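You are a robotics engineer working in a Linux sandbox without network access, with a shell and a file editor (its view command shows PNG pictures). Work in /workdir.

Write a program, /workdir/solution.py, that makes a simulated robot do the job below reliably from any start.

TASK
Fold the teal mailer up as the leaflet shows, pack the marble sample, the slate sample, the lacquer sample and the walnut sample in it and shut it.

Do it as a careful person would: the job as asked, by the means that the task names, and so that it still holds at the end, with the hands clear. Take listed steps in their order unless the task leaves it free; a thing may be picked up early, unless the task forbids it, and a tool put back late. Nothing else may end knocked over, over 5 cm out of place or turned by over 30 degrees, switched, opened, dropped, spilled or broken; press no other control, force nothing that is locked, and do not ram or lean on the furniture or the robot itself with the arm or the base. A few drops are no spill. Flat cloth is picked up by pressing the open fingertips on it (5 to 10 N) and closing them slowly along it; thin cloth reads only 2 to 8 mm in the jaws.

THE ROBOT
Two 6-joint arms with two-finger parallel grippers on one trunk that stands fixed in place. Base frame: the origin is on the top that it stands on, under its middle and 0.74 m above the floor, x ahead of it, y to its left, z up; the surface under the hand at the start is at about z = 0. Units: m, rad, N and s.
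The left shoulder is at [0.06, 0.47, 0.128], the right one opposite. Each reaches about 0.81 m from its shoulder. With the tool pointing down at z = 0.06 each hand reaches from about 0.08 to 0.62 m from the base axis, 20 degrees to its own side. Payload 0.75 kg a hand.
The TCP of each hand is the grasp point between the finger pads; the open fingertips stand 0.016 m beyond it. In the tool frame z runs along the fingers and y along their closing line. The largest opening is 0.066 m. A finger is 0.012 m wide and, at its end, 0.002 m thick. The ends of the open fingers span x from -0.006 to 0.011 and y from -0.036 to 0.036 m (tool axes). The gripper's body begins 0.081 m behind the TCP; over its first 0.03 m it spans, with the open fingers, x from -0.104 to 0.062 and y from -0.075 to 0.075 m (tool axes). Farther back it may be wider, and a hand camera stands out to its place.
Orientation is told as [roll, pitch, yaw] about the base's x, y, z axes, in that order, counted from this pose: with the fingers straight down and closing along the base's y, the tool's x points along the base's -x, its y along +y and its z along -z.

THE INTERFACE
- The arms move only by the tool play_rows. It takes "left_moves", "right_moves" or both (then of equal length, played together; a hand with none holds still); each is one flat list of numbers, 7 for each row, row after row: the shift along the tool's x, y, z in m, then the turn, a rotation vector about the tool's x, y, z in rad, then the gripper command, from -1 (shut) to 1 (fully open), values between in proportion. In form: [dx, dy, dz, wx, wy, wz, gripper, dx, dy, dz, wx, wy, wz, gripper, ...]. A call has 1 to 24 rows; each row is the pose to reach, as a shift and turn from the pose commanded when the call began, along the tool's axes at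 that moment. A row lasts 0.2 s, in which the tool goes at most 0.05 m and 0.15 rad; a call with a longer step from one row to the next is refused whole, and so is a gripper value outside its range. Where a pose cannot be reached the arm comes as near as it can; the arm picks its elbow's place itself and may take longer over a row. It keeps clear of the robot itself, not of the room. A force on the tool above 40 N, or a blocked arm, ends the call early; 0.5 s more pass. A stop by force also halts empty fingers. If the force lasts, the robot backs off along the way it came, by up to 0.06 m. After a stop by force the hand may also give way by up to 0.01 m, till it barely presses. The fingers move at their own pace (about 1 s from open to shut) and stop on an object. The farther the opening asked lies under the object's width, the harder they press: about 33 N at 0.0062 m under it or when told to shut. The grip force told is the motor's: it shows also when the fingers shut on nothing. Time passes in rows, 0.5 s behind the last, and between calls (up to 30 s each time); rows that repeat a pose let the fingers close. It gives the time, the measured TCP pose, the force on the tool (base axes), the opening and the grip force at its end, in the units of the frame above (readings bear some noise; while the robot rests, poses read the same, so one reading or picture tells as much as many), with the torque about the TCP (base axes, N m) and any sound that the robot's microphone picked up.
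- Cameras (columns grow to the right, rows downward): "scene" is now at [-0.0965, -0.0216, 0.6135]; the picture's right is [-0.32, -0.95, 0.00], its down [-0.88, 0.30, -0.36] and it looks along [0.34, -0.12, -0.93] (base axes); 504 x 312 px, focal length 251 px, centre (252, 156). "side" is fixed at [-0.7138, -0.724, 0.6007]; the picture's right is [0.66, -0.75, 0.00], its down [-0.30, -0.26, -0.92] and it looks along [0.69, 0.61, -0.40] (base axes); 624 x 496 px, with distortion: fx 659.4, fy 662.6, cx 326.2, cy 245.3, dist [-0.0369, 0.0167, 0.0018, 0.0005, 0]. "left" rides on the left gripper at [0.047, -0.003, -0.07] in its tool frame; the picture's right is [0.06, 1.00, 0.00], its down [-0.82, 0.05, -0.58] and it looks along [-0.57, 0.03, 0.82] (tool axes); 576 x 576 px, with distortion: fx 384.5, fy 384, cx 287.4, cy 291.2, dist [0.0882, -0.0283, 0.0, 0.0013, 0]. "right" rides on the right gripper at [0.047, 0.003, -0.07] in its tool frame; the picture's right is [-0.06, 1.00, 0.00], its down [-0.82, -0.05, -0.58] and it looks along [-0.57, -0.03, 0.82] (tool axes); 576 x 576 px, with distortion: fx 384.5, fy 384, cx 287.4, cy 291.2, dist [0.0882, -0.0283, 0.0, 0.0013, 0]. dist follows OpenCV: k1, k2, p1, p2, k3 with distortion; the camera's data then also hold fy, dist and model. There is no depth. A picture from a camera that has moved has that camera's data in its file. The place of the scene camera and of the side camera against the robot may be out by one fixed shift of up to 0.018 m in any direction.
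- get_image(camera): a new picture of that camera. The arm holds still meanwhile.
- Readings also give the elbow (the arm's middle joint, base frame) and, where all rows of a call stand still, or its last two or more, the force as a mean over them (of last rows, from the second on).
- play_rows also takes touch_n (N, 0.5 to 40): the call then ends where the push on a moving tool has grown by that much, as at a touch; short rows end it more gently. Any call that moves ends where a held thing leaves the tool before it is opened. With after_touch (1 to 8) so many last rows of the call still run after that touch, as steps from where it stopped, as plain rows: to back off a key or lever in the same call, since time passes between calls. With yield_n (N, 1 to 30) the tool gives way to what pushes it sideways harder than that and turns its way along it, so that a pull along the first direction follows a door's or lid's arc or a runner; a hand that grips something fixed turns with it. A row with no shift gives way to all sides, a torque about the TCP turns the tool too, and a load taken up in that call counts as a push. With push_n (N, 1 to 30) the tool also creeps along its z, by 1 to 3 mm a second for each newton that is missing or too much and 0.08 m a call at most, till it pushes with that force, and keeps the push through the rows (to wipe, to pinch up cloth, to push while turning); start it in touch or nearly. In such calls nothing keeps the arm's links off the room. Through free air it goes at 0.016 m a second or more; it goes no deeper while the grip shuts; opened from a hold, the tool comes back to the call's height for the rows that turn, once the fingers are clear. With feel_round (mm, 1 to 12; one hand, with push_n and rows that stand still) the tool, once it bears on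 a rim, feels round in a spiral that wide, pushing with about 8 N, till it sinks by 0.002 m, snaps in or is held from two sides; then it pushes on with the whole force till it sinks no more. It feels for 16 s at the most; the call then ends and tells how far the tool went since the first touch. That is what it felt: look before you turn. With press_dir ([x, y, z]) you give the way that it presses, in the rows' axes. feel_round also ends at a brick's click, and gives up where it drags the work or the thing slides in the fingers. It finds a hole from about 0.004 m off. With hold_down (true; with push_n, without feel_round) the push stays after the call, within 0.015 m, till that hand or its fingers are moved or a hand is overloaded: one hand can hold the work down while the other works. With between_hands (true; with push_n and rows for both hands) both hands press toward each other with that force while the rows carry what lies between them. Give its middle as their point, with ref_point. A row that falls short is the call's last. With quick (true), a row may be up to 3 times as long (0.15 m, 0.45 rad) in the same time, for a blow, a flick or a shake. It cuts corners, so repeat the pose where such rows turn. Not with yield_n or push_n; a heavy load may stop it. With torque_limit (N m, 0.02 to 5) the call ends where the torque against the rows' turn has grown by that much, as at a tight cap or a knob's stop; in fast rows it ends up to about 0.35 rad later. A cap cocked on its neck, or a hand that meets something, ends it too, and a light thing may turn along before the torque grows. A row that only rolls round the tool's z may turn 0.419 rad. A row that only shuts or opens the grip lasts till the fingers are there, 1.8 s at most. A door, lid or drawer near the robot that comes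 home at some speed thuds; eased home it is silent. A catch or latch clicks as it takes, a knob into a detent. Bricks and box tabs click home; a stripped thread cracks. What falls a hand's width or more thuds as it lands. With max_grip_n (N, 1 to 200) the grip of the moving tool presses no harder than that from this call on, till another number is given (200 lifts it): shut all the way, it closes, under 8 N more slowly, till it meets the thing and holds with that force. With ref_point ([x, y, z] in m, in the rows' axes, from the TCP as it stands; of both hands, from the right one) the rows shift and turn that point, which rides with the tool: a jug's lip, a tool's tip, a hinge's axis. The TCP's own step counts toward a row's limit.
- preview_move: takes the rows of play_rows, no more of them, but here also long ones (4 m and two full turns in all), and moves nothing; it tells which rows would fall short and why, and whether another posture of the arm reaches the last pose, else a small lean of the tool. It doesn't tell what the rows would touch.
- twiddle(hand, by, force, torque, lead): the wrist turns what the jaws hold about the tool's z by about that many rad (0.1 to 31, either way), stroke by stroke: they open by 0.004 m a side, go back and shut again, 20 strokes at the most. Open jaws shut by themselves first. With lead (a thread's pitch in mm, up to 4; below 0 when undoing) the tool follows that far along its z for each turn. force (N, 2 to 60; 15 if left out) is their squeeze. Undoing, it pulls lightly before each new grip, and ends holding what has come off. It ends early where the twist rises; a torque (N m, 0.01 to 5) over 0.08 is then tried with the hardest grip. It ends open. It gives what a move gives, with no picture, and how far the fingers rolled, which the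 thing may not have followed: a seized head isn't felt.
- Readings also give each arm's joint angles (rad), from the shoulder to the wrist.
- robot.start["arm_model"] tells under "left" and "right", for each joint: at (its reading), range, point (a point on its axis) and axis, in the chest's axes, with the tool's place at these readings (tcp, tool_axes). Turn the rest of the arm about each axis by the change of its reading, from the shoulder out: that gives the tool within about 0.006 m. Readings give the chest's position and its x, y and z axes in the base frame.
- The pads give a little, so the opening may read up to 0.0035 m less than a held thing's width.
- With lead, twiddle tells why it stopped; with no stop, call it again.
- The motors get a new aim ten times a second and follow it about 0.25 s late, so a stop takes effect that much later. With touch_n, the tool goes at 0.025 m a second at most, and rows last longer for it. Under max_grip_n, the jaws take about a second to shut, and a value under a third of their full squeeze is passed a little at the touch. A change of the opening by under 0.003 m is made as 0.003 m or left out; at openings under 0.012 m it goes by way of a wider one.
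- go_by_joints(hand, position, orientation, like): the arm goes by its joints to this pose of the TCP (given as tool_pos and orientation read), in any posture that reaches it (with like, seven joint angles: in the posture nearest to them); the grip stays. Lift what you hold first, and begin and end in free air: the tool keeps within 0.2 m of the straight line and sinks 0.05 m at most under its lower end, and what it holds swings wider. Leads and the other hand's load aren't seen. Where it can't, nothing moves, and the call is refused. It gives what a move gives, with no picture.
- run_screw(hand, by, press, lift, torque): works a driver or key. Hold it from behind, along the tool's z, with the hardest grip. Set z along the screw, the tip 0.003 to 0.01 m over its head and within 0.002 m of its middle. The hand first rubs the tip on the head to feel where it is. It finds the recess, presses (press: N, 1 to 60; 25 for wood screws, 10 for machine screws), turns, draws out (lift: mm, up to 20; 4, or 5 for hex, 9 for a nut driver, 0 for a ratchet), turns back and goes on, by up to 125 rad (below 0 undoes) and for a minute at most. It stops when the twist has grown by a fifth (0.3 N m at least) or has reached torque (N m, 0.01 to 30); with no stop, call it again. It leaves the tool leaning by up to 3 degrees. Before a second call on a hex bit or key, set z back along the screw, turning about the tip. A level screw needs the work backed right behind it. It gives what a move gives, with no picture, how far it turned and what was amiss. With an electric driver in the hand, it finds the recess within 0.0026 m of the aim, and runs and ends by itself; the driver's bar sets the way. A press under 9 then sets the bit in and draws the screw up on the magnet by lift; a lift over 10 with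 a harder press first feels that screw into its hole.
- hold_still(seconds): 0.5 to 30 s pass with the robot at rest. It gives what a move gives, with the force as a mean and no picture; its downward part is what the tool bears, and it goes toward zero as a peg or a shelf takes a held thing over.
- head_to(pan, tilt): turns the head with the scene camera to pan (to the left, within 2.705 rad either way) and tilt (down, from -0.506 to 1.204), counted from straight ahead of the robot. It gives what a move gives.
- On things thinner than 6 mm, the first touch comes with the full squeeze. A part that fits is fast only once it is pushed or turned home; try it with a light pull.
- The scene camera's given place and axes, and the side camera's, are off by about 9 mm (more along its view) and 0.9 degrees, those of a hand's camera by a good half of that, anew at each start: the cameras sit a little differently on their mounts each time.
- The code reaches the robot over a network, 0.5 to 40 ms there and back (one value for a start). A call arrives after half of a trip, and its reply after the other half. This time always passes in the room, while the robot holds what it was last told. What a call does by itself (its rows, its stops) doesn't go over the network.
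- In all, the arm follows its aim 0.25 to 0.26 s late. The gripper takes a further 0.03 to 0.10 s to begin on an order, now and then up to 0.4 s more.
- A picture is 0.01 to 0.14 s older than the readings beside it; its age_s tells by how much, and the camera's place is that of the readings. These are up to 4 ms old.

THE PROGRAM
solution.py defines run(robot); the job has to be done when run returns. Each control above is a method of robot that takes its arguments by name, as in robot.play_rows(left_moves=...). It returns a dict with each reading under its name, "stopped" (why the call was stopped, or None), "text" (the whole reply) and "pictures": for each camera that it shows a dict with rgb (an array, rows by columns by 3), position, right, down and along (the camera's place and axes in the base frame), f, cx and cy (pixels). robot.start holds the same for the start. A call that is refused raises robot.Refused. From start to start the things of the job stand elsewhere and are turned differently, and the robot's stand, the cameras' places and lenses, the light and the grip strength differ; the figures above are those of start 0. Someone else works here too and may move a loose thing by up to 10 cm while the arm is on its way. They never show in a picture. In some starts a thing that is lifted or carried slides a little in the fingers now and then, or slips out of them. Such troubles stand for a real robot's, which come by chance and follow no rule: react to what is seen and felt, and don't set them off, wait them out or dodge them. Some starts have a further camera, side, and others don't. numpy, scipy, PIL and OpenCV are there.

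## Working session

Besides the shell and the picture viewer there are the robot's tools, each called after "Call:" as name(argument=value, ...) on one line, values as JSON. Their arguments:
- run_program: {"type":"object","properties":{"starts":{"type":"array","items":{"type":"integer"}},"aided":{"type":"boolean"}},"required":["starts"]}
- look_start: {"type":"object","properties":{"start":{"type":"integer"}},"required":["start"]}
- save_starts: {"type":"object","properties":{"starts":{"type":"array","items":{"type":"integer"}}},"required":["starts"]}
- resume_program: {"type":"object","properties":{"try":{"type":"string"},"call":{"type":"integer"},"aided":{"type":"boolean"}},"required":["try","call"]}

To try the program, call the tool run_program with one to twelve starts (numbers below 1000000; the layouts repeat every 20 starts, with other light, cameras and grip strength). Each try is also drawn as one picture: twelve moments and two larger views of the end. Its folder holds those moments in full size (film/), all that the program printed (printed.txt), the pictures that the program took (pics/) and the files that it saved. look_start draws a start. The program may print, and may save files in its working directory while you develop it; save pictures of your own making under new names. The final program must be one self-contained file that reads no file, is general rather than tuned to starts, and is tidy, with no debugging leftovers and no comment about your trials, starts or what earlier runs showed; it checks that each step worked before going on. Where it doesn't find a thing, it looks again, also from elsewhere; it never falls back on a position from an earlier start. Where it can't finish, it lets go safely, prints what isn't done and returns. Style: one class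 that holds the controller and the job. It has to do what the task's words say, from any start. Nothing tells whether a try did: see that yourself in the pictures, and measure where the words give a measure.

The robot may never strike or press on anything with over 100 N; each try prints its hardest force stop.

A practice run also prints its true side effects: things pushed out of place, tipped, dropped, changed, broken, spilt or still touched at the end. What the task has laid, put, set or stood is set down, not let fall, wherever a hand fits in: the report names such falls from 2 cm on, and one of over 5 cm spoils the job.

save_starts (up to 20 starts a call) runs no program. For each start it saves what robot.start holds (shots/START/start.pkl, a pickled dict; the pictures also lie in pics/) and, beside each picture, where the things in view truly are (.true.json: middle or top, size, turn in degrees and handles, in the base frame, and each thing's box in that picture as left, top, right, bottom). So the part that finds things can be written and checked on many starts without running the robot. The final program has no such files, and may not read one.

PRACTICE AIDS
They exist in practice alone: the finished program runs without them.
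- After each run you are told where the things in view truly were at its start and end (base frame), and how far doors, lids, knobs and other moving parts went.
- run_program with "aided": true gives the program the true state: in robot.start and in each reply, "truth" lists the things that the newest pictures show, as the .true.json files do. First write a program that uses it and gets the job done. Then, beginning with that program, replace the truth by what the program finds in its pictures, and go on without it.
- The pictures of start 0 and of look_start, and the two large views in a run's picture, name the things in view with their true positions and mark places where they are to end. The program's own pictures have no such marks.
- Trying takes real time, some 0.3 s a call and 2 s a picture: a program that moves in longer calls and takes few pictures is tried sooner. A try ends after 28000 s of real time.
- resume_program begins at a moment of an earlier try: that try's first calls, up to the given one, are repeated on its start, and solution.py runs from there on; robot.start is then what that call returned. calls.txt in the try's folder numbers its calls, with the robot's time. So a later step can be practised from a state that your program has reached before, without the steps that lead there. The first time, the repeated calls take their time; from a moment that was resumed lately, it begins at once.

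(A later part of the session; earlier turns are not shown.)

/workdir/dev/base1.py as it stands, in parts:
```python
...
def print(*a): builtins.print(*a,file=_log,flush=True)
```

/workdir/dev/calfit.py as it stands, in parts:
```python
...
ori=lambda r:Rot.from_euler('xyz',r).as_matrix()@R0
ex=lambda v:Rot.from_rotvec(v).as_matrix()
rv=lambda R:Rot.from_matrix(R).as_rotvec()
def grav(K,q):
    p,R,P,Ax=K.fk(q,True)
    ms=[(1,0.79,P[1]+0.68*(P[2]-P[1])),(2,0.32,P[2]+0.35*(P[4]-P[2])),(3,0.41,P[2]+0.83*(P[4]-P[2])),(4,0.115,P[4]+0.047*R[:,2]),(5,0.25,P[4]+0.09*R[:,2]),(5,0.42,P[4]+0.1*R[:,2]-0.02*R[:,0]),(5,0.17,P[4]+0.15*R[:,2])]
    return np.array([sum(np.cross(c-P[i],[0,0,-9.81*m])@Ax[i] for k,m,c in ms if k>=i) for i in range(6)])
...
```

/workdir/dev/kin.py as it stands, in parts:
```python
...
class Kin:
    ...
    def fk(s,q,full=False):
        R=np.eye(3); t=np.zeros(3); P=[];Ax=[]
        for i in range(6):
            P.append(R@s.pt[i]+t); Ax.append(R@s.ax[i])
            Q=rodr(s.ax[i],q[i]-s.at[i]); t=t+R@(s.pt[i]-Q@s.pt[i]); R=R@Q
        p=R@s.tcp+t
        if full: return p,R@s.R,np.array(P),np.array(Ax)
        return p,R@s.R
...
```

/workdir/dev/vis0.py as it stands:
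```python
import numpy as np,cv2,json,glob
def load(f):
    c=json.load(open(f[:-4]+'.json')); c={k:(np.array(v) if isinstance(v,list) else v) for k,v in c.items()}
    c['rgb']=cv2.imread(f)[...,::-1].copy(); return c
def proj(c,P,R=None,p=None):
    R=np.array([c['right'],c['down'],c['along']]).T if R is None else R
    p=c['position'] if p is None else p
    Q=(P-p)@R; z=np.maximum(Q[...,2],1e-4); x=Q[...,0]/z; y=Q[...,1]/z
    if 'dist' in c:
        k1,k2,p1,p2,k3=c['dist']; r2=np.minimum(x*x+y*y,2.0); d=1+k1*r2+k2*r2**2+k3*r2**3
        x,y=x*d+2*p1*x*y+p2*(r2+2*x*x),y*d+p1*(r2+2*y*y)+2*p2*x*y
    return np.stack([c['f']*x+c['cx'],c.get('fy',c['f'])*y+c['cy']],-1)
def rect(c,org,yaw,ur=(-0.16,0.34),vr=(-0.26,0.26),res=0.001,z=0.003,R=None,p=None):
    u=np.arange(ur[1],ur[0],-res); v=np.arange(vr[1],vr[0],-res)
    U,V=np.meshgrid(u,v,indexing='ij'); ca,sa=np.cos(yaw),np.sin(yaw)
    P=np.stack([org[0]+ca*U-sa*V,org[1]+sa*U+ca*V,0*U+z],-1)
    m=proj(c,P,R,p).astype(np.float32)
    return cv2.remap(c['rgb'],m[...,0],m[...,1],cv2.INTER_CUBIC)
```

View /workdir/pics/hand3.png

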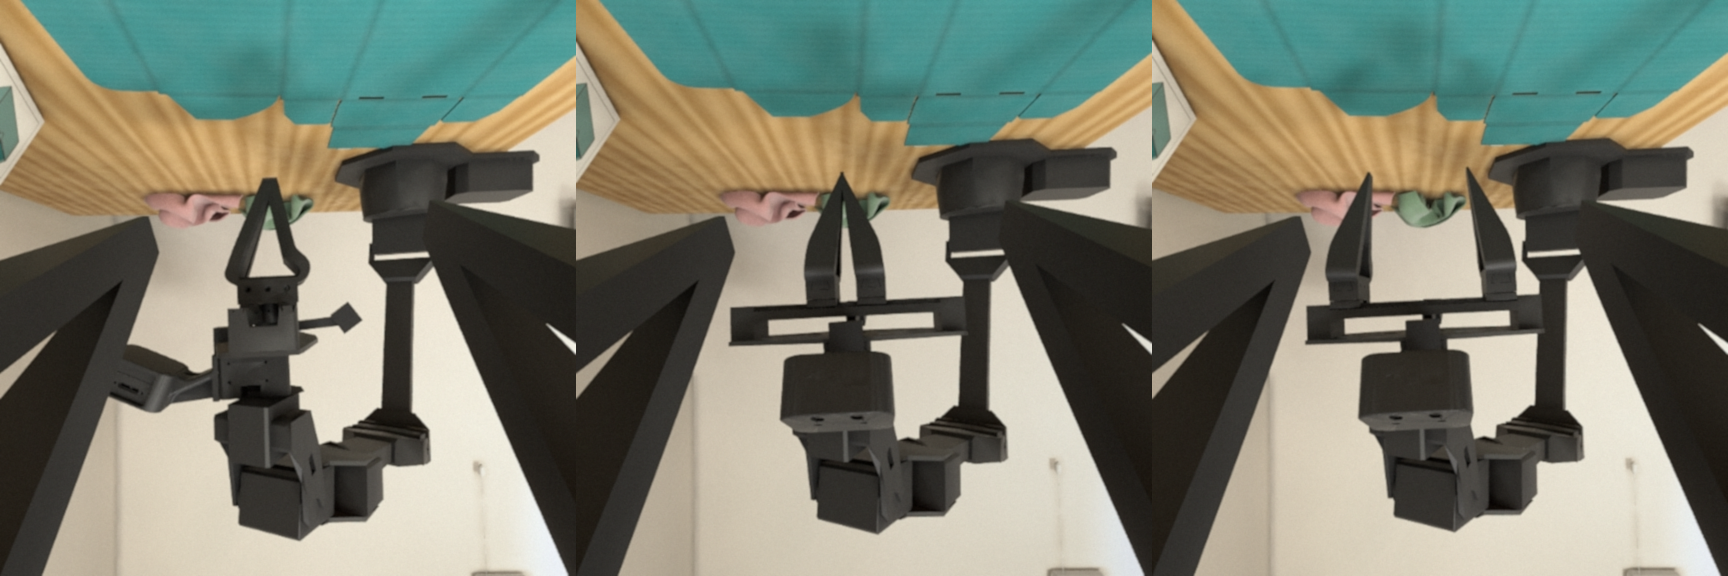

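```bash
cd /workdir/dev; cat > trk.py <<'EOF'
exec(open('calfit.py').read().split("for f in(")[0])
np.set_printoptions(precision=1,suppress=True,linewidth=220)
for f in('cal0.pkl','cal9.pkl'):
  d=pickle.load(open(f,'rb'))
  for h in('left','right'):
    K=Kin(d['am'][h],np.array([0,0,.128]))
    O=[o for o in d['out'] if o['h']==h]
    prev=None;print(f,h); rows=[]
    for o in O:
        q=np.array(o['last'][h+'_joint angles'])[K.I]; p=np.array(o['last'][h+'_tool_pos']); R=ori(o['last'][h+'_orientation'])
        a,Q,P,Ax=K.fk(q,True); J=np.r_[np.cross(Ax,a-P).T,Ax.T]
        e=np.linalg.solve(J,np.r_[p-o['cmd'][0],rv(R@o['cmd'][1].T)])
        if prev is not None:
            t=.97; pm=prev[0]+(o['cmd'][0]-prev[0])*t; Rm=prev[1]@ex(t*rv(prev[1].T@o['cmd'][1]))
            v=np.linalg.solve(J,np.r_[o['cmd'][0]-pm,rv(o['cmd'][1]@Rm.T)])/.03
            rows.append((e,v,grav(K,q)))
            if f=='cal0.pkl': print(e*1000,v*10,grav(K,q))
        prev=o['cmd']
    E,V,G=[np.array(x) for x in zip(*rows)]
    for i in range(6):
        A=np.c_[np.tanh(V[:,i]/.05),G[:,i],np.ones(len(E))]; x=np.linalg.lstsq(A,E[:,i],rcond=1e-6)[0]; print(i,x*1000,'res',(E[:,i]-A@x).std()*1000,'of',E[:,i].std()*1000)
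EOF
python trk.py
```

```text
cal0.pkl left
[  7.9 -14.3  -4.1 -12.5  -8.4   5.8] [-17.3   4.    0.6   1.   12.4 -26.2] [ 0.   0.   3.9 -0.6 -0.1  0. ]
[  3.4   2.   25.1 -25.1 -10.4  14.7] [ 2.3  6.9 -8.3 -1.7  6.5  9. ] [0.  3.4 4.1 0.1 0.3 0. ]
[ 10.6  -3.1  13.5 -16.9  -0.8  14.1] [ -3.6   0.6  -2.7  -0.3   4.3 -15. ] [ 0.   3.   4.2 -0.2  0.1 -0. ]
[ -65.6   -1.2   -1.4   69.1   -5.8 -110.1] [ 57.2  -9.8   7.4 -69.2  16.3  99.5] [ 0.  -1.   4.8  0.2  0.7 -0. ]
[ 17.1   2.9  17.8 -22.9  -7.8  11.7] [-1.2  7.2 -9.4  2.   9.8  0.3] [ 0.   2.9  4.2  0.   0.1 -0. ]
[  5.3 -11.4  14.5 -18.2  -4.9  11.3] [ -7.6   6.3  -1.8   5.1   2.4 -21. ] [ 0.   3.   3.8 -0.5 -0.1 -0. ]
[  2.4 -10.9  22.5 -14.1  -5.4   1.3] [ 4.5  3.2 -4.9 -3.8  4.7  9.5] [ 0.   4.   4.2 -0.1  0.2 -0. ]
[  9.4  -5.9  -6.2 -20.3  -1.4  15.7] [-2.8  1.2  0.1  1.2  0.2 -7.9] [ 0.   4.2  4.  -0.2  0.  -0. ]
[ -5.1   8.6  -9.5 -17.5   4.6  -0.9] [ 0.3 -0.5  1.4  0.9 -0.8  5.4] [ 0.   3.8  3.9 -0.2  0.   0. ]
[ -2.5  -2.5  13.7 -13.3   6.6  15.8] [ 1.5  1.  -1.7 -1.7 -0.7 -2.1] [ 0.   4.6  4.1 -0.1  0.2 -0. ]
[-22.2  -0.5  -0.2  17.5   0.2 -42.1] [ 23.8  -3.9   6.3 -22.7  11.3  41.5] [ 0.   0.3  4.2  0.3  0.3 -0. ]
[  9.7 -16.4  18.3  -7.2 -19.   14.1] [-1.6  8.  -7.8 -2.2  7.7 -2.4] [ 0.   3.8  3.  -0.5 -0.4 -0. ]
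[ -6.9   9.1  -4.3 -10.9  -6.7 -10.9] [ 4.4 -2.9  0.2 -3.4 -0.5 18.2] [ 0.   2.3  3.9 -0.4  0.1  0. ]
[  0.   -2.6  23.2  -9.1 -10.5   6. ] [ 2.4  2.6 -3.8 -4.8  4.2  4.5] [ 0.   3.5  4.1 -0.   0.2  0. ]
[ -3.1  -3.8  -5.2 -22.8  -3.7   6. ] [-11.9   2.7   4.9  30.1   6.2 -49.6] [ 0.   1.1  3.8 -0.3  0.1 -0. ]
[  6.7 -10.1  -3.7 -15.3 -10.9  -8.7] [-5.2  0.4  1.   2.   5.9 10.8] [ 0.   1.   3.5 -0.6 -0.3  0.1]
[-7.3 -5.6 16.6 -3.1 -8.4 -3. ] [ 1.3  1.7 -2.7 -3.   0.1  0.1] [ 0.   2.3  3.6 -0.5 -0.1  0. ]
[ -3.7  12.7  -1.5 -19.7   5.    8.5] [  8.4  -0.7   1.8 -13.8  -2.8   8. ] [ 0.   1.7  4.3  0.   0.5 -0. ]
[  9.6  -2.8  24.9 -24.   -8.4   2. ] [-1.5  3.2 -4.9  4.4  4.6  8.8] [0.  3.9 4.1 0.  0.1 0. ]
[  9.   -2.1  -8.7  -7.5 -16.5  -2.3] [-37.9  12.9   2.3  13.   23.3 -55.7] [ 0.  -0.4  4.  -0.6 -0.1 -0.1]
[ -4.5   0.9  18.3 -24.9  -8.2   6.2] [ 1.1  5.6 -3.3  9.2 -0.4 12. ] [ 0.   2.6  3.9 -0.1  0.4  0. ]
0 [-9.5  0.  -1.2] res 13.871383227529028 of 16.68020876164829
1 [-6.5  1.2 -2.2] res 5.446482856161635 of 7.300618086753758
2 [-12.3   3.7  -8.6] res 4.361568822647439 of 12.233795181560433
3 [-7.1 11.4 -8.3] res 18.18704931212686 of 20.10509110603985
4 [-4.   9.2 -4.8] res 4.8262558800638935 of 6.379800439329681
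5 [-13.4 267.2   0.3] res 24.406728974357605 of 27.266098636926127
cal0.pkl right
[  8.5  26.7 -14.7 -16.1   0.3  15.3] [-0.3 -3.9  4.6  1.7 -1.2 -6.8] [ 0.   6.   4.  -0.3  0.2  0. ]
[ -1.1  -8.1  28.1 -12.4 -14.8  11.6] [  0.6   6.7 -12.3  -2.6   7.6  -0.6] [ 0.   9.1  4.3 -0.4  0.2  0. ]
[ -5.1  20.8 -15.1 -69.9   9.6  52.4] [ 2.6 -2.5  6.3  5.5 -9.1  5.8] [ 0.   6.2  3.8 -0.1  0.4  0. ]
[ -4.7  -1.4   9.6 -17.4  -2.   -2.5] [-0.1  2.5 -6.   0.7  6.4  5.1] [ 0.   7.6  4.4 -0.2  0.4  0. ]
[  6.4  -0.8   6.8 -10.7   4.4  10.8] [-0.8  2.5 -5.  -1.9  3.9 -9.6] [ 0.   8.8  4.4 -0.3  0.2  0. ]
[ -8.   23.4  -5.2 -13.3   2.7  -5.1] [ 2.1 -1.5  5.   1.3 -6.5  7.1] [ 0.   7.2  4.1 -0.2  0.4  0. ]
[ -4.7   3.3   3.4 -17.4   9.2  19.4] [ 0.3  1.3 -1.9 -3.8  0.1 -3.6] [ 0.   8.1  4.3 -0.1  0.5  0. ]
[ -4.9   1.7  10.5 -11.9  -3.   -2. ] [ 0.3  0.5 -1.2 -0.4  1.2  3.1] [ 0.   8.4  4.4 -0.   0.4  0. ]
[  7.9  23.7  -7.2 -21.8   5.1   4.9] [-0.5 -2.8  3.6  5.7 -2.4  1.4] [ 0.   7.   4.4 -0.2  0.4  0.1]
[ -8.2  31.2 -22.4 -18.7   3.4  10.4] [ 0.6 -2.8  3.6  1.4 -0.4 -3.4] [ 0.   5.   4.2 -0.2  0.4  0. ]
[ 5.8 -4.2 13.1 -8.8 -8.  12.6] [-1.8  5.7 -7.7 -1.4  4.8 -2.3] [ 0.   7.9  4.  -0.5  0.   0. ]
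[ -5.4  24.8 -11.5  -1.6   7.8  -9.6] [ 3.  -1.6  1.  -7.  -1.9  2.9] [ 0.   7.2  4.3 -0.2  0.4  0. ]
[ 10.1  22.4 -11.2 -21.7   0.2  21.5] [-0.6 -0.9  0.6  0.3  0.5 -5.7] [ 0.   6.6  4.3 -0.2  0.4 -0. ]
[  7.1   3.7   5.7 -17.2   3.2  -2.5] [-0.5  3.6 -5.   1.5  2.3 10.3] [ 0.   8.6  4.4 -0.3  0.3  0. ]
[-4.1 28.4 -7.9 -2.3  6.  -8.5] [ 1.6  0.   1.  -3.1 -2.   1.2] [ 0.   8.6  4.3 -0.1  0.4  0. ]
[  2.9  23.5 -18.9 -29.4   3.8  25.9] [-3.7 -0.4  0.7  4.9  3.7 -4.8] [ 0.   7.6  4.2 -0.5  0.1  0. ]
[ -7.5   3.5 -14.3 -10.1  11.6  -0.2] [ 1.6  0.5  0.2 -3.1 -2.4  2.4] [ 0.   7.7  4.2 -0.3  0.4  0. ]
[-4.2  9.8 -3.5 -6.2 13.3  7.6] [ 2.2  3.5 -6.1 -5.4  2.4 -8.4] [ 0.   9.7  4.5  0.   0.4 -0. ]
[  7.8  22.2 -12.  -50.4   9.9  36.8] [-0.  -4.1  8.5 15.2 -7.2 -3.3] [ 0.   6.3  3.9 -0.1  0.5  0. ]
[  7.    2.7   8.4 -15.   -6.   15.5] [-0.6  5.3 -9.6 -1.3  7.2 -1.5] [ 0.   8.9  4.3 -0.4  0.3  0. ]
[ -5.6  30.5   3.3 -12.8   2.2  -3.7] [-0.2 -0.3 -1.2 -0.   3.6 10.4] [ 0.   8.6  4.3 -0.3  0.2  0. ]
0 [-6.5  0.   0.4] res 3.59144631894108 of 6.385281970256403
1 [-15.4   3.   -8.8] res 5.203644678305022 of 12.744963263238706
2 [-11.2  -4.3  15.5] res 6.70395477310376 of 12.436738888672702
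3 [ -9.6 -17.1 -22.4] res 12.100762072288719 of 15.252686342589424
4 [-2.1 21.7 -4.2] res 5.281542037846442 of 6.704469896383813
5 [ -8.1 113.8   7. ] res 12.993169614890645 of 15.10000130432849
cal9.pkl left
0 [-81.3   0.  434.5] res 677.8958708751426 of 682.2383061447003
1 [-132.7   21.3  309.3] res 375.08334001700825 of 381.8763811766428
2 [  -12.2   274.4 -1135.8] res 68.87764905333174 of 159.57087104592787
3 [-335.7 -261.8 -279. ] res 939.1352464063707 of 983.3806479180204
4 [ -34.3 -469.9  241.2] res 251.74365533291603 of 282.1292583296582
5 [ -112.4 -8124.8   758.2] res 1375.2913586324723 of 1392.9461157181386
cal9.pkl right
0 [-2.4  0.   0.9] res 2.3869245997877426 of 3.24125911548585
1 [-15.1   5.9 -34.6] res 4.997307239038058 of 11.784715189232918
2 [-11.  -22.6  93. ] res 6.952825049124063 of 11.004874590593719
3 [ -6.1   3.3 -15.2] res 4.346132481194366 of 7.558850730558834
4 [-1.3 26.6 -4.6] res 6.255229771134721 of 7.663776338964079
5 [-8.2 11.9  5. ] res 6.004807746375203 of 10.018583366720103
```

```bash
cd /workdir; head -30 runs/013_start9/log.txt | cut -c1-220; head -12 runs/013_start9/calls.txt | cut -c1-300; python -c "
import pickle
d=pickle.load(open('runs/013_start0/data.pkl','rb'))
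s=d['start']; print(s.keys()); print(s['text'][:1500]); 
import json
print(json.dumps(s['truth'][:4],indent=0)[:2500])
"
```

```text
l at [0.2513 0.2988 0.252 ] err [ 1.3 -1.2  2. ] rot [-0.6 -0.2  0.1] F [2.1, -2.9, 2.2] w 0.066
l at [0.1248 0.22   0.1251] err [0.5 1.7 6.3] rot [-0.5 -0.4  0.3] F [0.0, -0.4, 1.4] w 0.066
l at [0.1054 0.2096 0.128 ] err [-0.6  4.9 -1.8] rot [-0.2 -0.6  0.3] F [-2.2, 4.0, -1.7] w 0.066
l at [0.1751 0.2701 0.189 ] err [-2.3  1.9 -1.7] rot [ 0.1 -0.3 -0. ] F [-2.3, 1.8, -3.1] w 0.066
l at [0.2332 0.3184 0.1579] err [ 1.1 -1.   3.6] rot [-0.5 -0.9 -0.2] F [0.4, 0.3, 2.5] w 0.066
l at [0.0912 0.2586 0.1858] err [-0.3  3.5 -5. ] rot [-0.4 -0.6 -0.4] F [0.1, 2.0, -3.1] w 0.066
l at [0.2209 0.2987 0.1295] err [-3.1  1.3 -2.7] rot [-0.1  0.1 -0.2] F [-3.8, 1.1, -1.3] w 0.066
l at [0.1925 0.2282 0.1781] err [-0.4  4.1 -2.3] rot [-0.4 -0.   0.1] F [-2.3, 2.9, -1.5] w 0.066
l at [0.2416 0.2655 0.1492] err [ 1.6 -1.8  4.6] rot [-0.8 -1.   0.1] F [0.7, -0.6, 2.5] w 0.066
l at [0.2085 0.2703 0.125 ] err [3.2 0.8 1.5] rot [-0.5 -0.4 -0.6] F [3.1, -2.5, 0.5] w 0.066
l at [0.2246 0.2108 0.1464] err [-1.9  4.9 -0.1] rot [0.2 0.2 0.6] F [-2.5, 3.2, -1.5] w 0.066
l at [0.101  0.2975 0.0801] err [-0.4 -3.2  0.2] rot [-0.4 -0.1  0.1] F [-0.8, -0.8, 1.0] w 0.066
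l at [0.1193 0.2946 0.0733] err [-75.7  36.2  -4.9] rot [ -0.4 -21.9  26.8] F [-1.7, 3.3, -1.1] w 0.066
l at [0.0503 0.2577 0.0789] err [-68.5  -1.5 -30.7] rot [ -1.  -22.5  27.3] F [1.4, 1.9, -1.5] w 0.066
l at [0.0698 0.2551 0.1281] err [-83.   14.  -17.7] rot [ -1.4 -22.1  26.9] F [1.4, 3.3, -1.0] w 0.066
l at [0.0629 0.3069 0.1041] err [-100.9    7.2  -10.3] rot [ -1.  -21.4  27.7] F [-4.6, -6.5, 8.8] w 0.066
l at [0.0566 0.267  0.0887] err [-74.8   0.9 -23.7] rot [ -0.5 -22.3  28.2] F [2.0, 2.4, -1.0] w 0.066
l at [0.0422 0.1979 0.1296] err [-63.8  -6.6 -33.2] rot [  0.  -22.8  26.4] F [0.9, 3.8, -0.3] w 0.066
l at [0.0747 0.2154 0.0783] err [-48.    0.8 -18.2] rot [ -0.3 -22.   28. ] F [-0.2, -0.5, 1.9] w 0.066
l at [0.0809 0.2532 0.0811] err [-60.6  10.1 -16.1] rot [ -0.3 -22.4  28.1] F [2.2, 2.5, -1.1] w 0.066
l at [0.0419 0.2382 0.1696] err [-96.5   3.9 -28.1] rot [  0.  -23.1  26.8] F [-0.3, 0.4, -3.0] w 0.066
l at [-0.004   0.2958  0.1016] err [-105.9  -23.4  -37.3] rot [ -0.6 -21.8  28.1] F [-0.6, -0.2, 2.1] w 0.066
l at [0.0679 0.2551 0.1213] err [-80.9   9.1 -18.7] rot [ -0.5 -22.4  27.4] F [0.7, 3.0, -1.3] w 0.066
l at [0.0848 0.3376 0.2533] err [-165.2   37.6    3.3] rot [  0.  -22.9  26.5] F [-0.3, 0.0, -3.6] w 0.066
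r at [ 0.2539 -0.3013  0.2523] err [ 3.9 -1.3  2.3] rot [-0.1 -0.1  0.4] F [3.3, 0.8, 1.8] w 0.066
r at [0.2135 0.0678 0.1374] err [ 0.1 -3.5 -3.9] rot [-0.9 -0.7 -0.4] F [-3.6, -6.9, -1.2] w 0.066
r at [0.1827 0.0804 0.0717] err [  0.8   0.1 -12.4] rot [-1.7 -0.2  0.4] F [2.5, 6.8, -0.9] w 0.066
r at [0.1734 0.0913 0.0895] err [ 2.3 -1.8 -3.4] rot [-0.9 -0.6  0.2] F [-1.7, -6.5, -0.4] w 0.066
r at [0.2117 0.0369 0.0786] err [ 2.8  0.6 -6.8] rot [-1.  -0.9 -0.3] F [1.5, 4.2, 0.0] w 0.066
r at [0.1714 0.0089 0.1304] err [ 3.2  1.  -6.8] rot [-1.1 -0.  -0.6] F [1.8, 5.8, -0.1] w 0.066
1 1.3 s head_to
2 3.0 s play_rows
3 3.0 s preview_move
4 4.5 s play_rows
5 4.5 s get_image
6 4.5 s preview_move
7 4.5 s preview_move
8 5.8 s play_rows
9 5.8 s get_image
10 5.9 s preview_move
11 8.2 s play_rows
12 8.2 s get_image
dict_keys(['stopped', 'text', 'time_s', 'left_tool_pos', 'left_orientation', 'left_wrist_force', 'left_moment', 'left_grip_width', 'left_gripper_force', 'left_joint angles', 'left_elbow', 'right_tool_pos', 'right_orientation', 'right_wrist_force', 'right_moment', 'right_grip_width', 'right_gripper_force', 'right_joint angles', 'right_elbow', 'chest position', 'chest axes', 'head pan, tilt', 'truth', 'pictures', 'arm_model'])
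time_s: 0.0
left_tool_pos: [0.3943, 0.4688, 0.2016]
left_orientation: [0.002, 0.021, 0.0]
left_wrist_force: [-0.5, 0.6, -1.1]
left_moment: [-0.04, 0.02, -0.01]
left_grip_width: 0.066
left_gripper_force: 0.1
left_joint angles: [0.005, -0.065, 0.0, 1.735, -0.002, 1.492, 0.003]
left_elbow: [0.1, 0.4699, 0.431]
right_tool_pos: [0.2819, -0.3103, 0.3247]
right_orientation: [-0.01, 0.014, 0.002]
right_wrist_force: [-1.3, -0.2, 0.4]
right_moment: [-0.01, 0.03, 0.03]
right_grip_width: 0.066
right_gripper_force: 0.0
right_joint angles: [0.625, -0.225, 0.0, 1.491, 0.0, 1.895, 0.621]
right_elbow: [0.053, -0.4751, 0.434]
chest position: [-0.0, 0.0001, 0.128]
chest axes: [[1.0, 0.0, 0.0], [0.0, 1.0, 0.0], [0.0, 0.0, 1.0]]
head pan, tilt: [-0.328, 1.201]
[
{
"name": "teal mailer",
"centre": [
0.125,
0.146,
0.002
],
"size": [
0.196,
0.123,
0.003
],
"yaw": -92.0,
"tilt": 0,
"foot_top_z": [
0.0,
0.003
]
},
{
"name": "marble sample",
"centre": [
0.141,
-0.23,
0.014
],
"size": [
0.04,
0.05,
0.016
],
"yaw": 179.0,
"tilt": 0,
"foot_top_z": [
0.006,
0.022
]
},
{
"name": "teal mailer inside",
"top": [
0.129,
0.146,
0.003
],
"size": [
0.152,
0.096
],
"yaw": -92.0
},
{
"name": "slate sample",
"centre": [
0.056,
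-0.318,
0.014
],
"size": [
0.04,
0.05,
0.016
],
"yaw": 179.0,
"tilt": 0,
"foot_top_z": [
0.006,
0.022
]
}
]
```

```bash
cd /workdir; python -c "
import pickle
d=pickle.load(open('runs/013_start0/data.pkl','rb'))
T={}
for x in d['D']:
    for t in x['truth']: T[t['name']]=t
for n,t in T.items():
    if 'mailer' in n or 'board' in n: print(t)
"; cat runs/012_start0/solution.py | tail -60
```

```text
{'name': 'teal mailer', 'centre': [0.125, 0.146, 0.002], 'size': [0.196, 0.123, 0.003], 'yaw': -92.0, 'tilt': 0, 'foot_top_z': [0.0, 0.003]}
{'name': 'teal mailer inside', 'top': [0.129, 0.146, 0.003], 'size': [0.152, 0.096], 'yaw': -92.0}
{'name': 'teal mailer left outer wall', 'centre': [0.13, 0.276, 0.002], 'moves': 'turns', 'axis': [1.0, -0.04, 0.0], 'pivot': [0.129, 0.245, 0.002], 'now': 0.0, 'shut_open': [90.0, 0.0]}
{'name': 'teal mailer back wall', 'centre': [0.218, 0.142, 0.002], 'moves': 'turns', 'axis': [-0.04, -1.0, 0.0], 'pivot': [0.186, 0.144, 0.002], 'now': -0.0, 'shut_open': [90.0, 0.0]}
{'name': 'teal mailer left back ear', 'centre': [0.222, 0.265, 0.002], 'handles': [[0.219, 0.287, 0.002]], 'moves': 'turns', 'axis': [1.0, -0.04, 0.0], 'pivot': [0.223, 0.237, 0.002], 'now': 0.0, 'shut_open': [90.0, 0.0]}
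{'name': 'teal mailer left wall top', 'centre': [0.132, 0.311, 0.002], 'moves': 'turns', 'axis': [1.0, -0.04, 0.0], 'pivot': [0.132, 0.307, 0.002], 'now': 0.0, 'shut_open': [90.0, 0.0]}
{'name': 'teal mailer front wall', 'centre': [0.032, 0.15, 0.002], 'moves': 'turns', 'axis': [0.04, 1.0, 0.0], 'pivot': [0.063, 0.149, 0.002], 'now': 0.0, 'shut_open': [90.0, 0.0]}
{'name': 'teal mailer left front ear', 'centre': [0.038, 0.272, 0.002], 'handles': [[0.043, 0.294, 0.002]], 'moves': 'turns', 'axis': [1.0, -0.04, 0.0], 'pivot': [0.035, 0.245, 0.002], 'now': -0.0, 'shut_open': [90.0, 0.0]}
{'name': 'teal mailer left inner wall', 'centre': [0.133, 0.345, 0.002], 'handles': [[0.134, 0.369, 0.002]], 'moves': 'turns', 'axis': [1.0, -0.04, 0.0], 'pivot': [0.132, 0.314, 0.002], 'now': 0.0, 'shut_open': [90.0, 0.0]}
{'name': 'teal mailer lid', 'centre': [0.309, 0.139, 0.002], 'moves': 'turns', 'axis': [-0.04, -1.0, 0.0], 'pivot': [0.249, 0.141, 0.002], 'now': -0.0, 'shut_open': [90.0, 0.0]}
{'name': 'teal mailer left lid wing', 'centre': [0.315, 0.249, 0.002], 'handles': [[0.329, 0.271, 0.002]], 'moves': 'turns', 'axis': [1.0, -0.04, 0.0], 'pivot': [0.311, 0.226, 0.002], 'now': 0.0, 'shut_open': [90.0, 0.0]}
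{'name': 'teal mailer right outer wall', 'centre': [0.119, 0.016, 0.002], 'moves': 'turns', 'axis': [-1.0, 0.04, 0.0], 'pivot': [0.121, 0.048, 0.002], 'now': 0.0, 'shut_open': [90.0, 0.0]}
{'name': 'teal mailer right back ear', 'centre': [0.211, 0.02, 0.002], 'handles': [[0.207, -0.002, 0.002]], 'moves': 'turns', 'axis': [-1.0, 0.04, 0.0], 'pivot': [0.215, 0.048, 0.002], 'now': 0.0, 'shut_open': [90.0, 0.0]}
{'name': 'teal mailer right front ear', 'centre': [0.028, 0.028, 0.002], 'handles': [[0.031, 0.006, 0.002]], 'moves': 'turns', 'axis': [-1.0, 0.04, 0.0], 'pivot': [0.027, 0.055, 0.002], 'now': -0.0, 'shut_open': [90.0, 0.0]}
{'name': 'teal mailer tuck flap', 'centre': [0.397, 0.135, 0.002], 'handles': [[0.417, 0.134, 0.002]], 'moves': 'turns', 'axis': [-0.04, -1.0, 0.0], 'pivot': [0.369, 0.136, 0.002], 'now': -0.0, 'shut_open': [90.0, 0.0]}
{'name': 'teal mailer right lid wing', 'centre': [0.306, 0.028, 0.002], 'handles': [[0.317, 0.005, 0.002]], 'moves': 'turns', 'axis': [-1.0, 0.04, 0.0], 'pivot': [0.304, 0.052, 0.002], 'now': 0.0, 'shut_open': [90.0, 0.0]}
{'name': 'teal mailer right wall top', 'centre': [0.118, -0.018, 0.002], 'moves': 'turns', 'axis': [-1.0, 0.04, 0.0], 'pivot': [0.118, -0.015, 0.002], 'now': 0.0, 'shut_open': [90.0, 0.0]}
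{'name': 'teal mailer right inner wall', 'centre': [0.117, -0.053, 0.002], 'handles': [[0.116, -0.076, 0.002]], 'moves': 'turns', 'axis': [-1.0, 0.04, 0.0], 'pivot': [0.118, -0.022, 0.002], 'now': 0.0, 'shut_open': [90.0, 0.0]}
{'name': 'sample board', 'centre': [0.098, -0.274, 0.005], 'size': [0.17, 0.2, 0.009], 'yaw': 176.0, 'tilt': 0, 'foot_top_z': [0.0, 0.009]}
        P=[(p0+(p-p0)*k/n,Ra@ex(r*k/n),g) for k in range(1,n+1)]
        return P+[P[-1]]*hold
    def go(s,h,p,R=None,g=None,v=0.04,w=0.12,hold=0,quiet=False,**kw):
        ok=s.play({h:s.line(h,p,R,g,v,w,hold)},**kw)
        if not quiet: s.show(h)
        return ok
    def by(s,h,d,**kw): return s.go(h,s.cmd[h][0]+A(d),**kw)
    def show(s,h):
        m=s.meas(h); p,R=s.cmd[h]
        print(h[0],'at',m[0].round(4),'err',((m[0]-p)*1000).round(1),'rot',np.degrees(rv(m[1]@R.T)).round(1),'F',s.last[h+'_wrist_force'],'w',s.last[h+'_grip_width'])
    def tr(s,tag='',cams=('scene',)):
        T={}
        for c in cams:
            for t in s.r.get_image(camera=c)['truth']: T[t['name']]=t
        m=T.get('teal mailer',{})
        print('TR',tag,m.get('centre'),m.get('yaw'),m.get('tilt'),{n[12:]:t['now'] for n,t in T.items() if 'now' in t and 'mailer' in n and abs(t['now'])>0.5},len(T))
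        return T
import builtins
_log=open('log.txt','w')
def print(*a): builtins.print(*a,file=_log,flush=True)
def run(robot):
    b=B(robot)
    robot.head_to(pan=0.5,tilt=1.2)
    Rr=tool([0.15,np.sin(0.7),-np.cos(0.7)],[0,1,0])
    b.go('right',[0.25,-0.1,0.2],Rr,g=-1)
    b.go('right',[0.30,0.04,0.05],Rr)
    b.go('right',[0.30,0.055,0.04],Rr)
    b.by('right',[0,0,-0.06],v=0.004,touch_n=3)
    b.by('right',[0,0,0],hold=8,push_n=12,hold_down=True,press_dir=list(Rr.T@A([0,0,-1.])))
    a=np.radians(50)
    R=tool([0,-np.sin(a),-np.cos(a)],[0,np.cos(a),-np.sin(a)])
    tip=R@A([0.003,0.006,0.016])
    b.go('left',A([0.32,0.31,0.15])-tip,R,g=-0.7)
    b.go('left',A([0.32,0.31,0.025])-tip)
    b.by('left',[0,0,-0.04],v=0.004,touch_n=2)
    T=b.tr('held'); pv=A(T['teal mailer left lid wing']['pivot']); ye=pv[1]+0.053
    b.by('left',[0,ye-0.008-0.31,0],v=0.005)
    b.tr('slid')
    p0=b.cmd['left'][0].copy()
    def arc(t,r=0.053): return p0+A([0,r*np.cos(np.radians(t))-0.053,r*np.sin(np.radians(t))+0.005])
    b.play({'left':[(arc(t),R,b.g['left']) for t in np.linspace(0,50,12)]}); b.show('left')
    T=b.tr('lift',('scene','left'))
    b.by('left',[0,0.03,0.01],v=0.015)
    T=b.tr('off')
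    b.go('left',p0+[0,0.02,0.002],v=0.015)
    b.go('left',p0+[0,-0.002,0.002],v=0.01)
    T=b.tr('under',('scene','left'))
    if T['teal mailer left lid wing']['now']<3: return
    for ang,dw in [(50,0),(75,0),(75,10),(100,0),(125,0),(150,0),(150,0),(175,0),(175,10)]:
        w=T['teal mailer left lid wing']; pv=A(w['pivot']); now=w['now']
        def pt(t,r=0.036): return A([0.325,pv[1]-0.008+r*np.cos(np.radians(t)),0.004+r*np.sin(np.radians(t))])-tip
        t0=8
        b.go('left',pt(t0),v=0.015,quiet=True)
        b.play({'left':[(pt(t),R,b.g['left']) for t in np.linspace(t0,ang,int((ang-t0)/12)+2)]+[(pt(ang),R,b.g['left'])]})
        if dw: robot.hold_still(seconds=dw)
        T=b.tr('at %d dwell %d'%(ang,dw))
        b.play({'left':[(pt(t),R,b.g['left']) for t in np.linspace(ang,10,10)]+[(pt(10,0.06),R,b.g['left']),(pt(7,0.09),R,b.g['left'])]})
        T=b.tr('   released')
    for k in range(3):
        robot.hold_still(seconds=30); b.tr('30 s')
```

```bash
cd /workdir/dev; cat > trk2.py <<'EOF'
exec(open('calfit.py').read().split("for f in(")[0])
np.set_printoptions(precision=2,suppress=True,linewidth=220)
for f,h in(('cal0.pkl','left'),('cal0.pkl','right'),('cal9.pkl','right')):
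    d=pickle.load(open(f,'rb'))
    K=Kin(d['am'][h],np.array([0,0,.128]))
    O=[o for o in d['out'] if o['h']==h]; rows=[]
    for o in O:
        q=np.array(o['last'][h+'_joint angles'])[K.I]; p=np.array(o['last'][h+'_tool_pos']); R=ori(o['last'][h+'_orientation'])
        a,Q,P,Ax=K.fk(q,True); J=np.r_[np.cross(Ax,a-P).T,Ax.T]
        if abs(q[4])<0.3: continue
        e=np.linalg.solve(J,np.r_[p-o['cmd'][0],rv(R@o['cmd'][1].T)])
        rows.append((e,J.T@np.r_[o['last'][h+'_wrist_force'],o['last'][h+'_moment']],grav(K,q)))
    E,V,G=[np.array(x) for x in zip(*rows)]
    print(f,h,len(E))
    for i in range(6):
        A=np.c_[E[:,i],G[:,i],np.ones(len(E))]; x=np.linalg.lstsq(A,V[:,i],rcond=1e-3)[0]; print(i,x,'res %.3f of %.3f'%((V[:,i]-A@x).std(),V[:,i].std()),'tau range',V[:,i].min().round(2),V[:,i].max().round(2))
EOF
python trk2.py
```

```text
cal0.pkl left 22
0 [1.49 0.   0.02] res 0.249 of 0.250 tau range -0.63 0.66
1 [-2.06  0.14 -0.27] res 0.351 of 0.412 tau range -0.69 0.69
2 [107.27  -0.4    1.23] res 0.412 of 1.417 tau range -1.6 2.13
3 [-0.69 -0.18 -0.07] res 0.202 of 0.209 tau range -0.47 0.43
4 [-26.36  -0.1    0.12] res 0.579 of 0.626 tau range -0.88 0.94
5 [ 0.3  -0.37  0.01] res 0.044 of 0.046 tau range -0.07 0.11
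cal0.pkl right 20
0 [48.53  0.   -0.13] res 0.461 of 0.552 tau range -0.89 0.87
1 [12.93  0.22 -1.49] res 0.524 of 0.562 tau range -0.96 1.69
2 [107.55   3.25 -13.38] res 0.920 of 1.734 tau range -2.31 2.57
3 [-6.91  0.15 -0.14] res 0.173 of 0.178 tau range -0.39 0.17
4 [-44.82  -0.42   0.44] res 1.099 of 1.145 tau range -1.51 1.69
5 [ 4.47 -0.99 -0.01] res 0.039 of 0.065 tau range -0.1 0.1
cal9.pkl right 22
0 [37.57  0.   -0.11] res 0.508 of 0.522 tau range -0.92 1.22
1 [11.5   0.42 -3.24] res 0.457 of 0.580 tau range -1.15 1.68
2 [ 84.2    4.98 -20.91] res 0.941 of 1.752 tau range -1.78 2.49
3 [-13.24   0.01  -0.22] res 0.190 of 0.214 tau range -0.43 0.36
4 [-33.76   3.38  -0.68] res 1.187 of 1.265 tau range -1.53 1.97
5 [ 3.97 -0.28 -0.01] res 0.034 of 0.052 tau range -0.08 0.09
```

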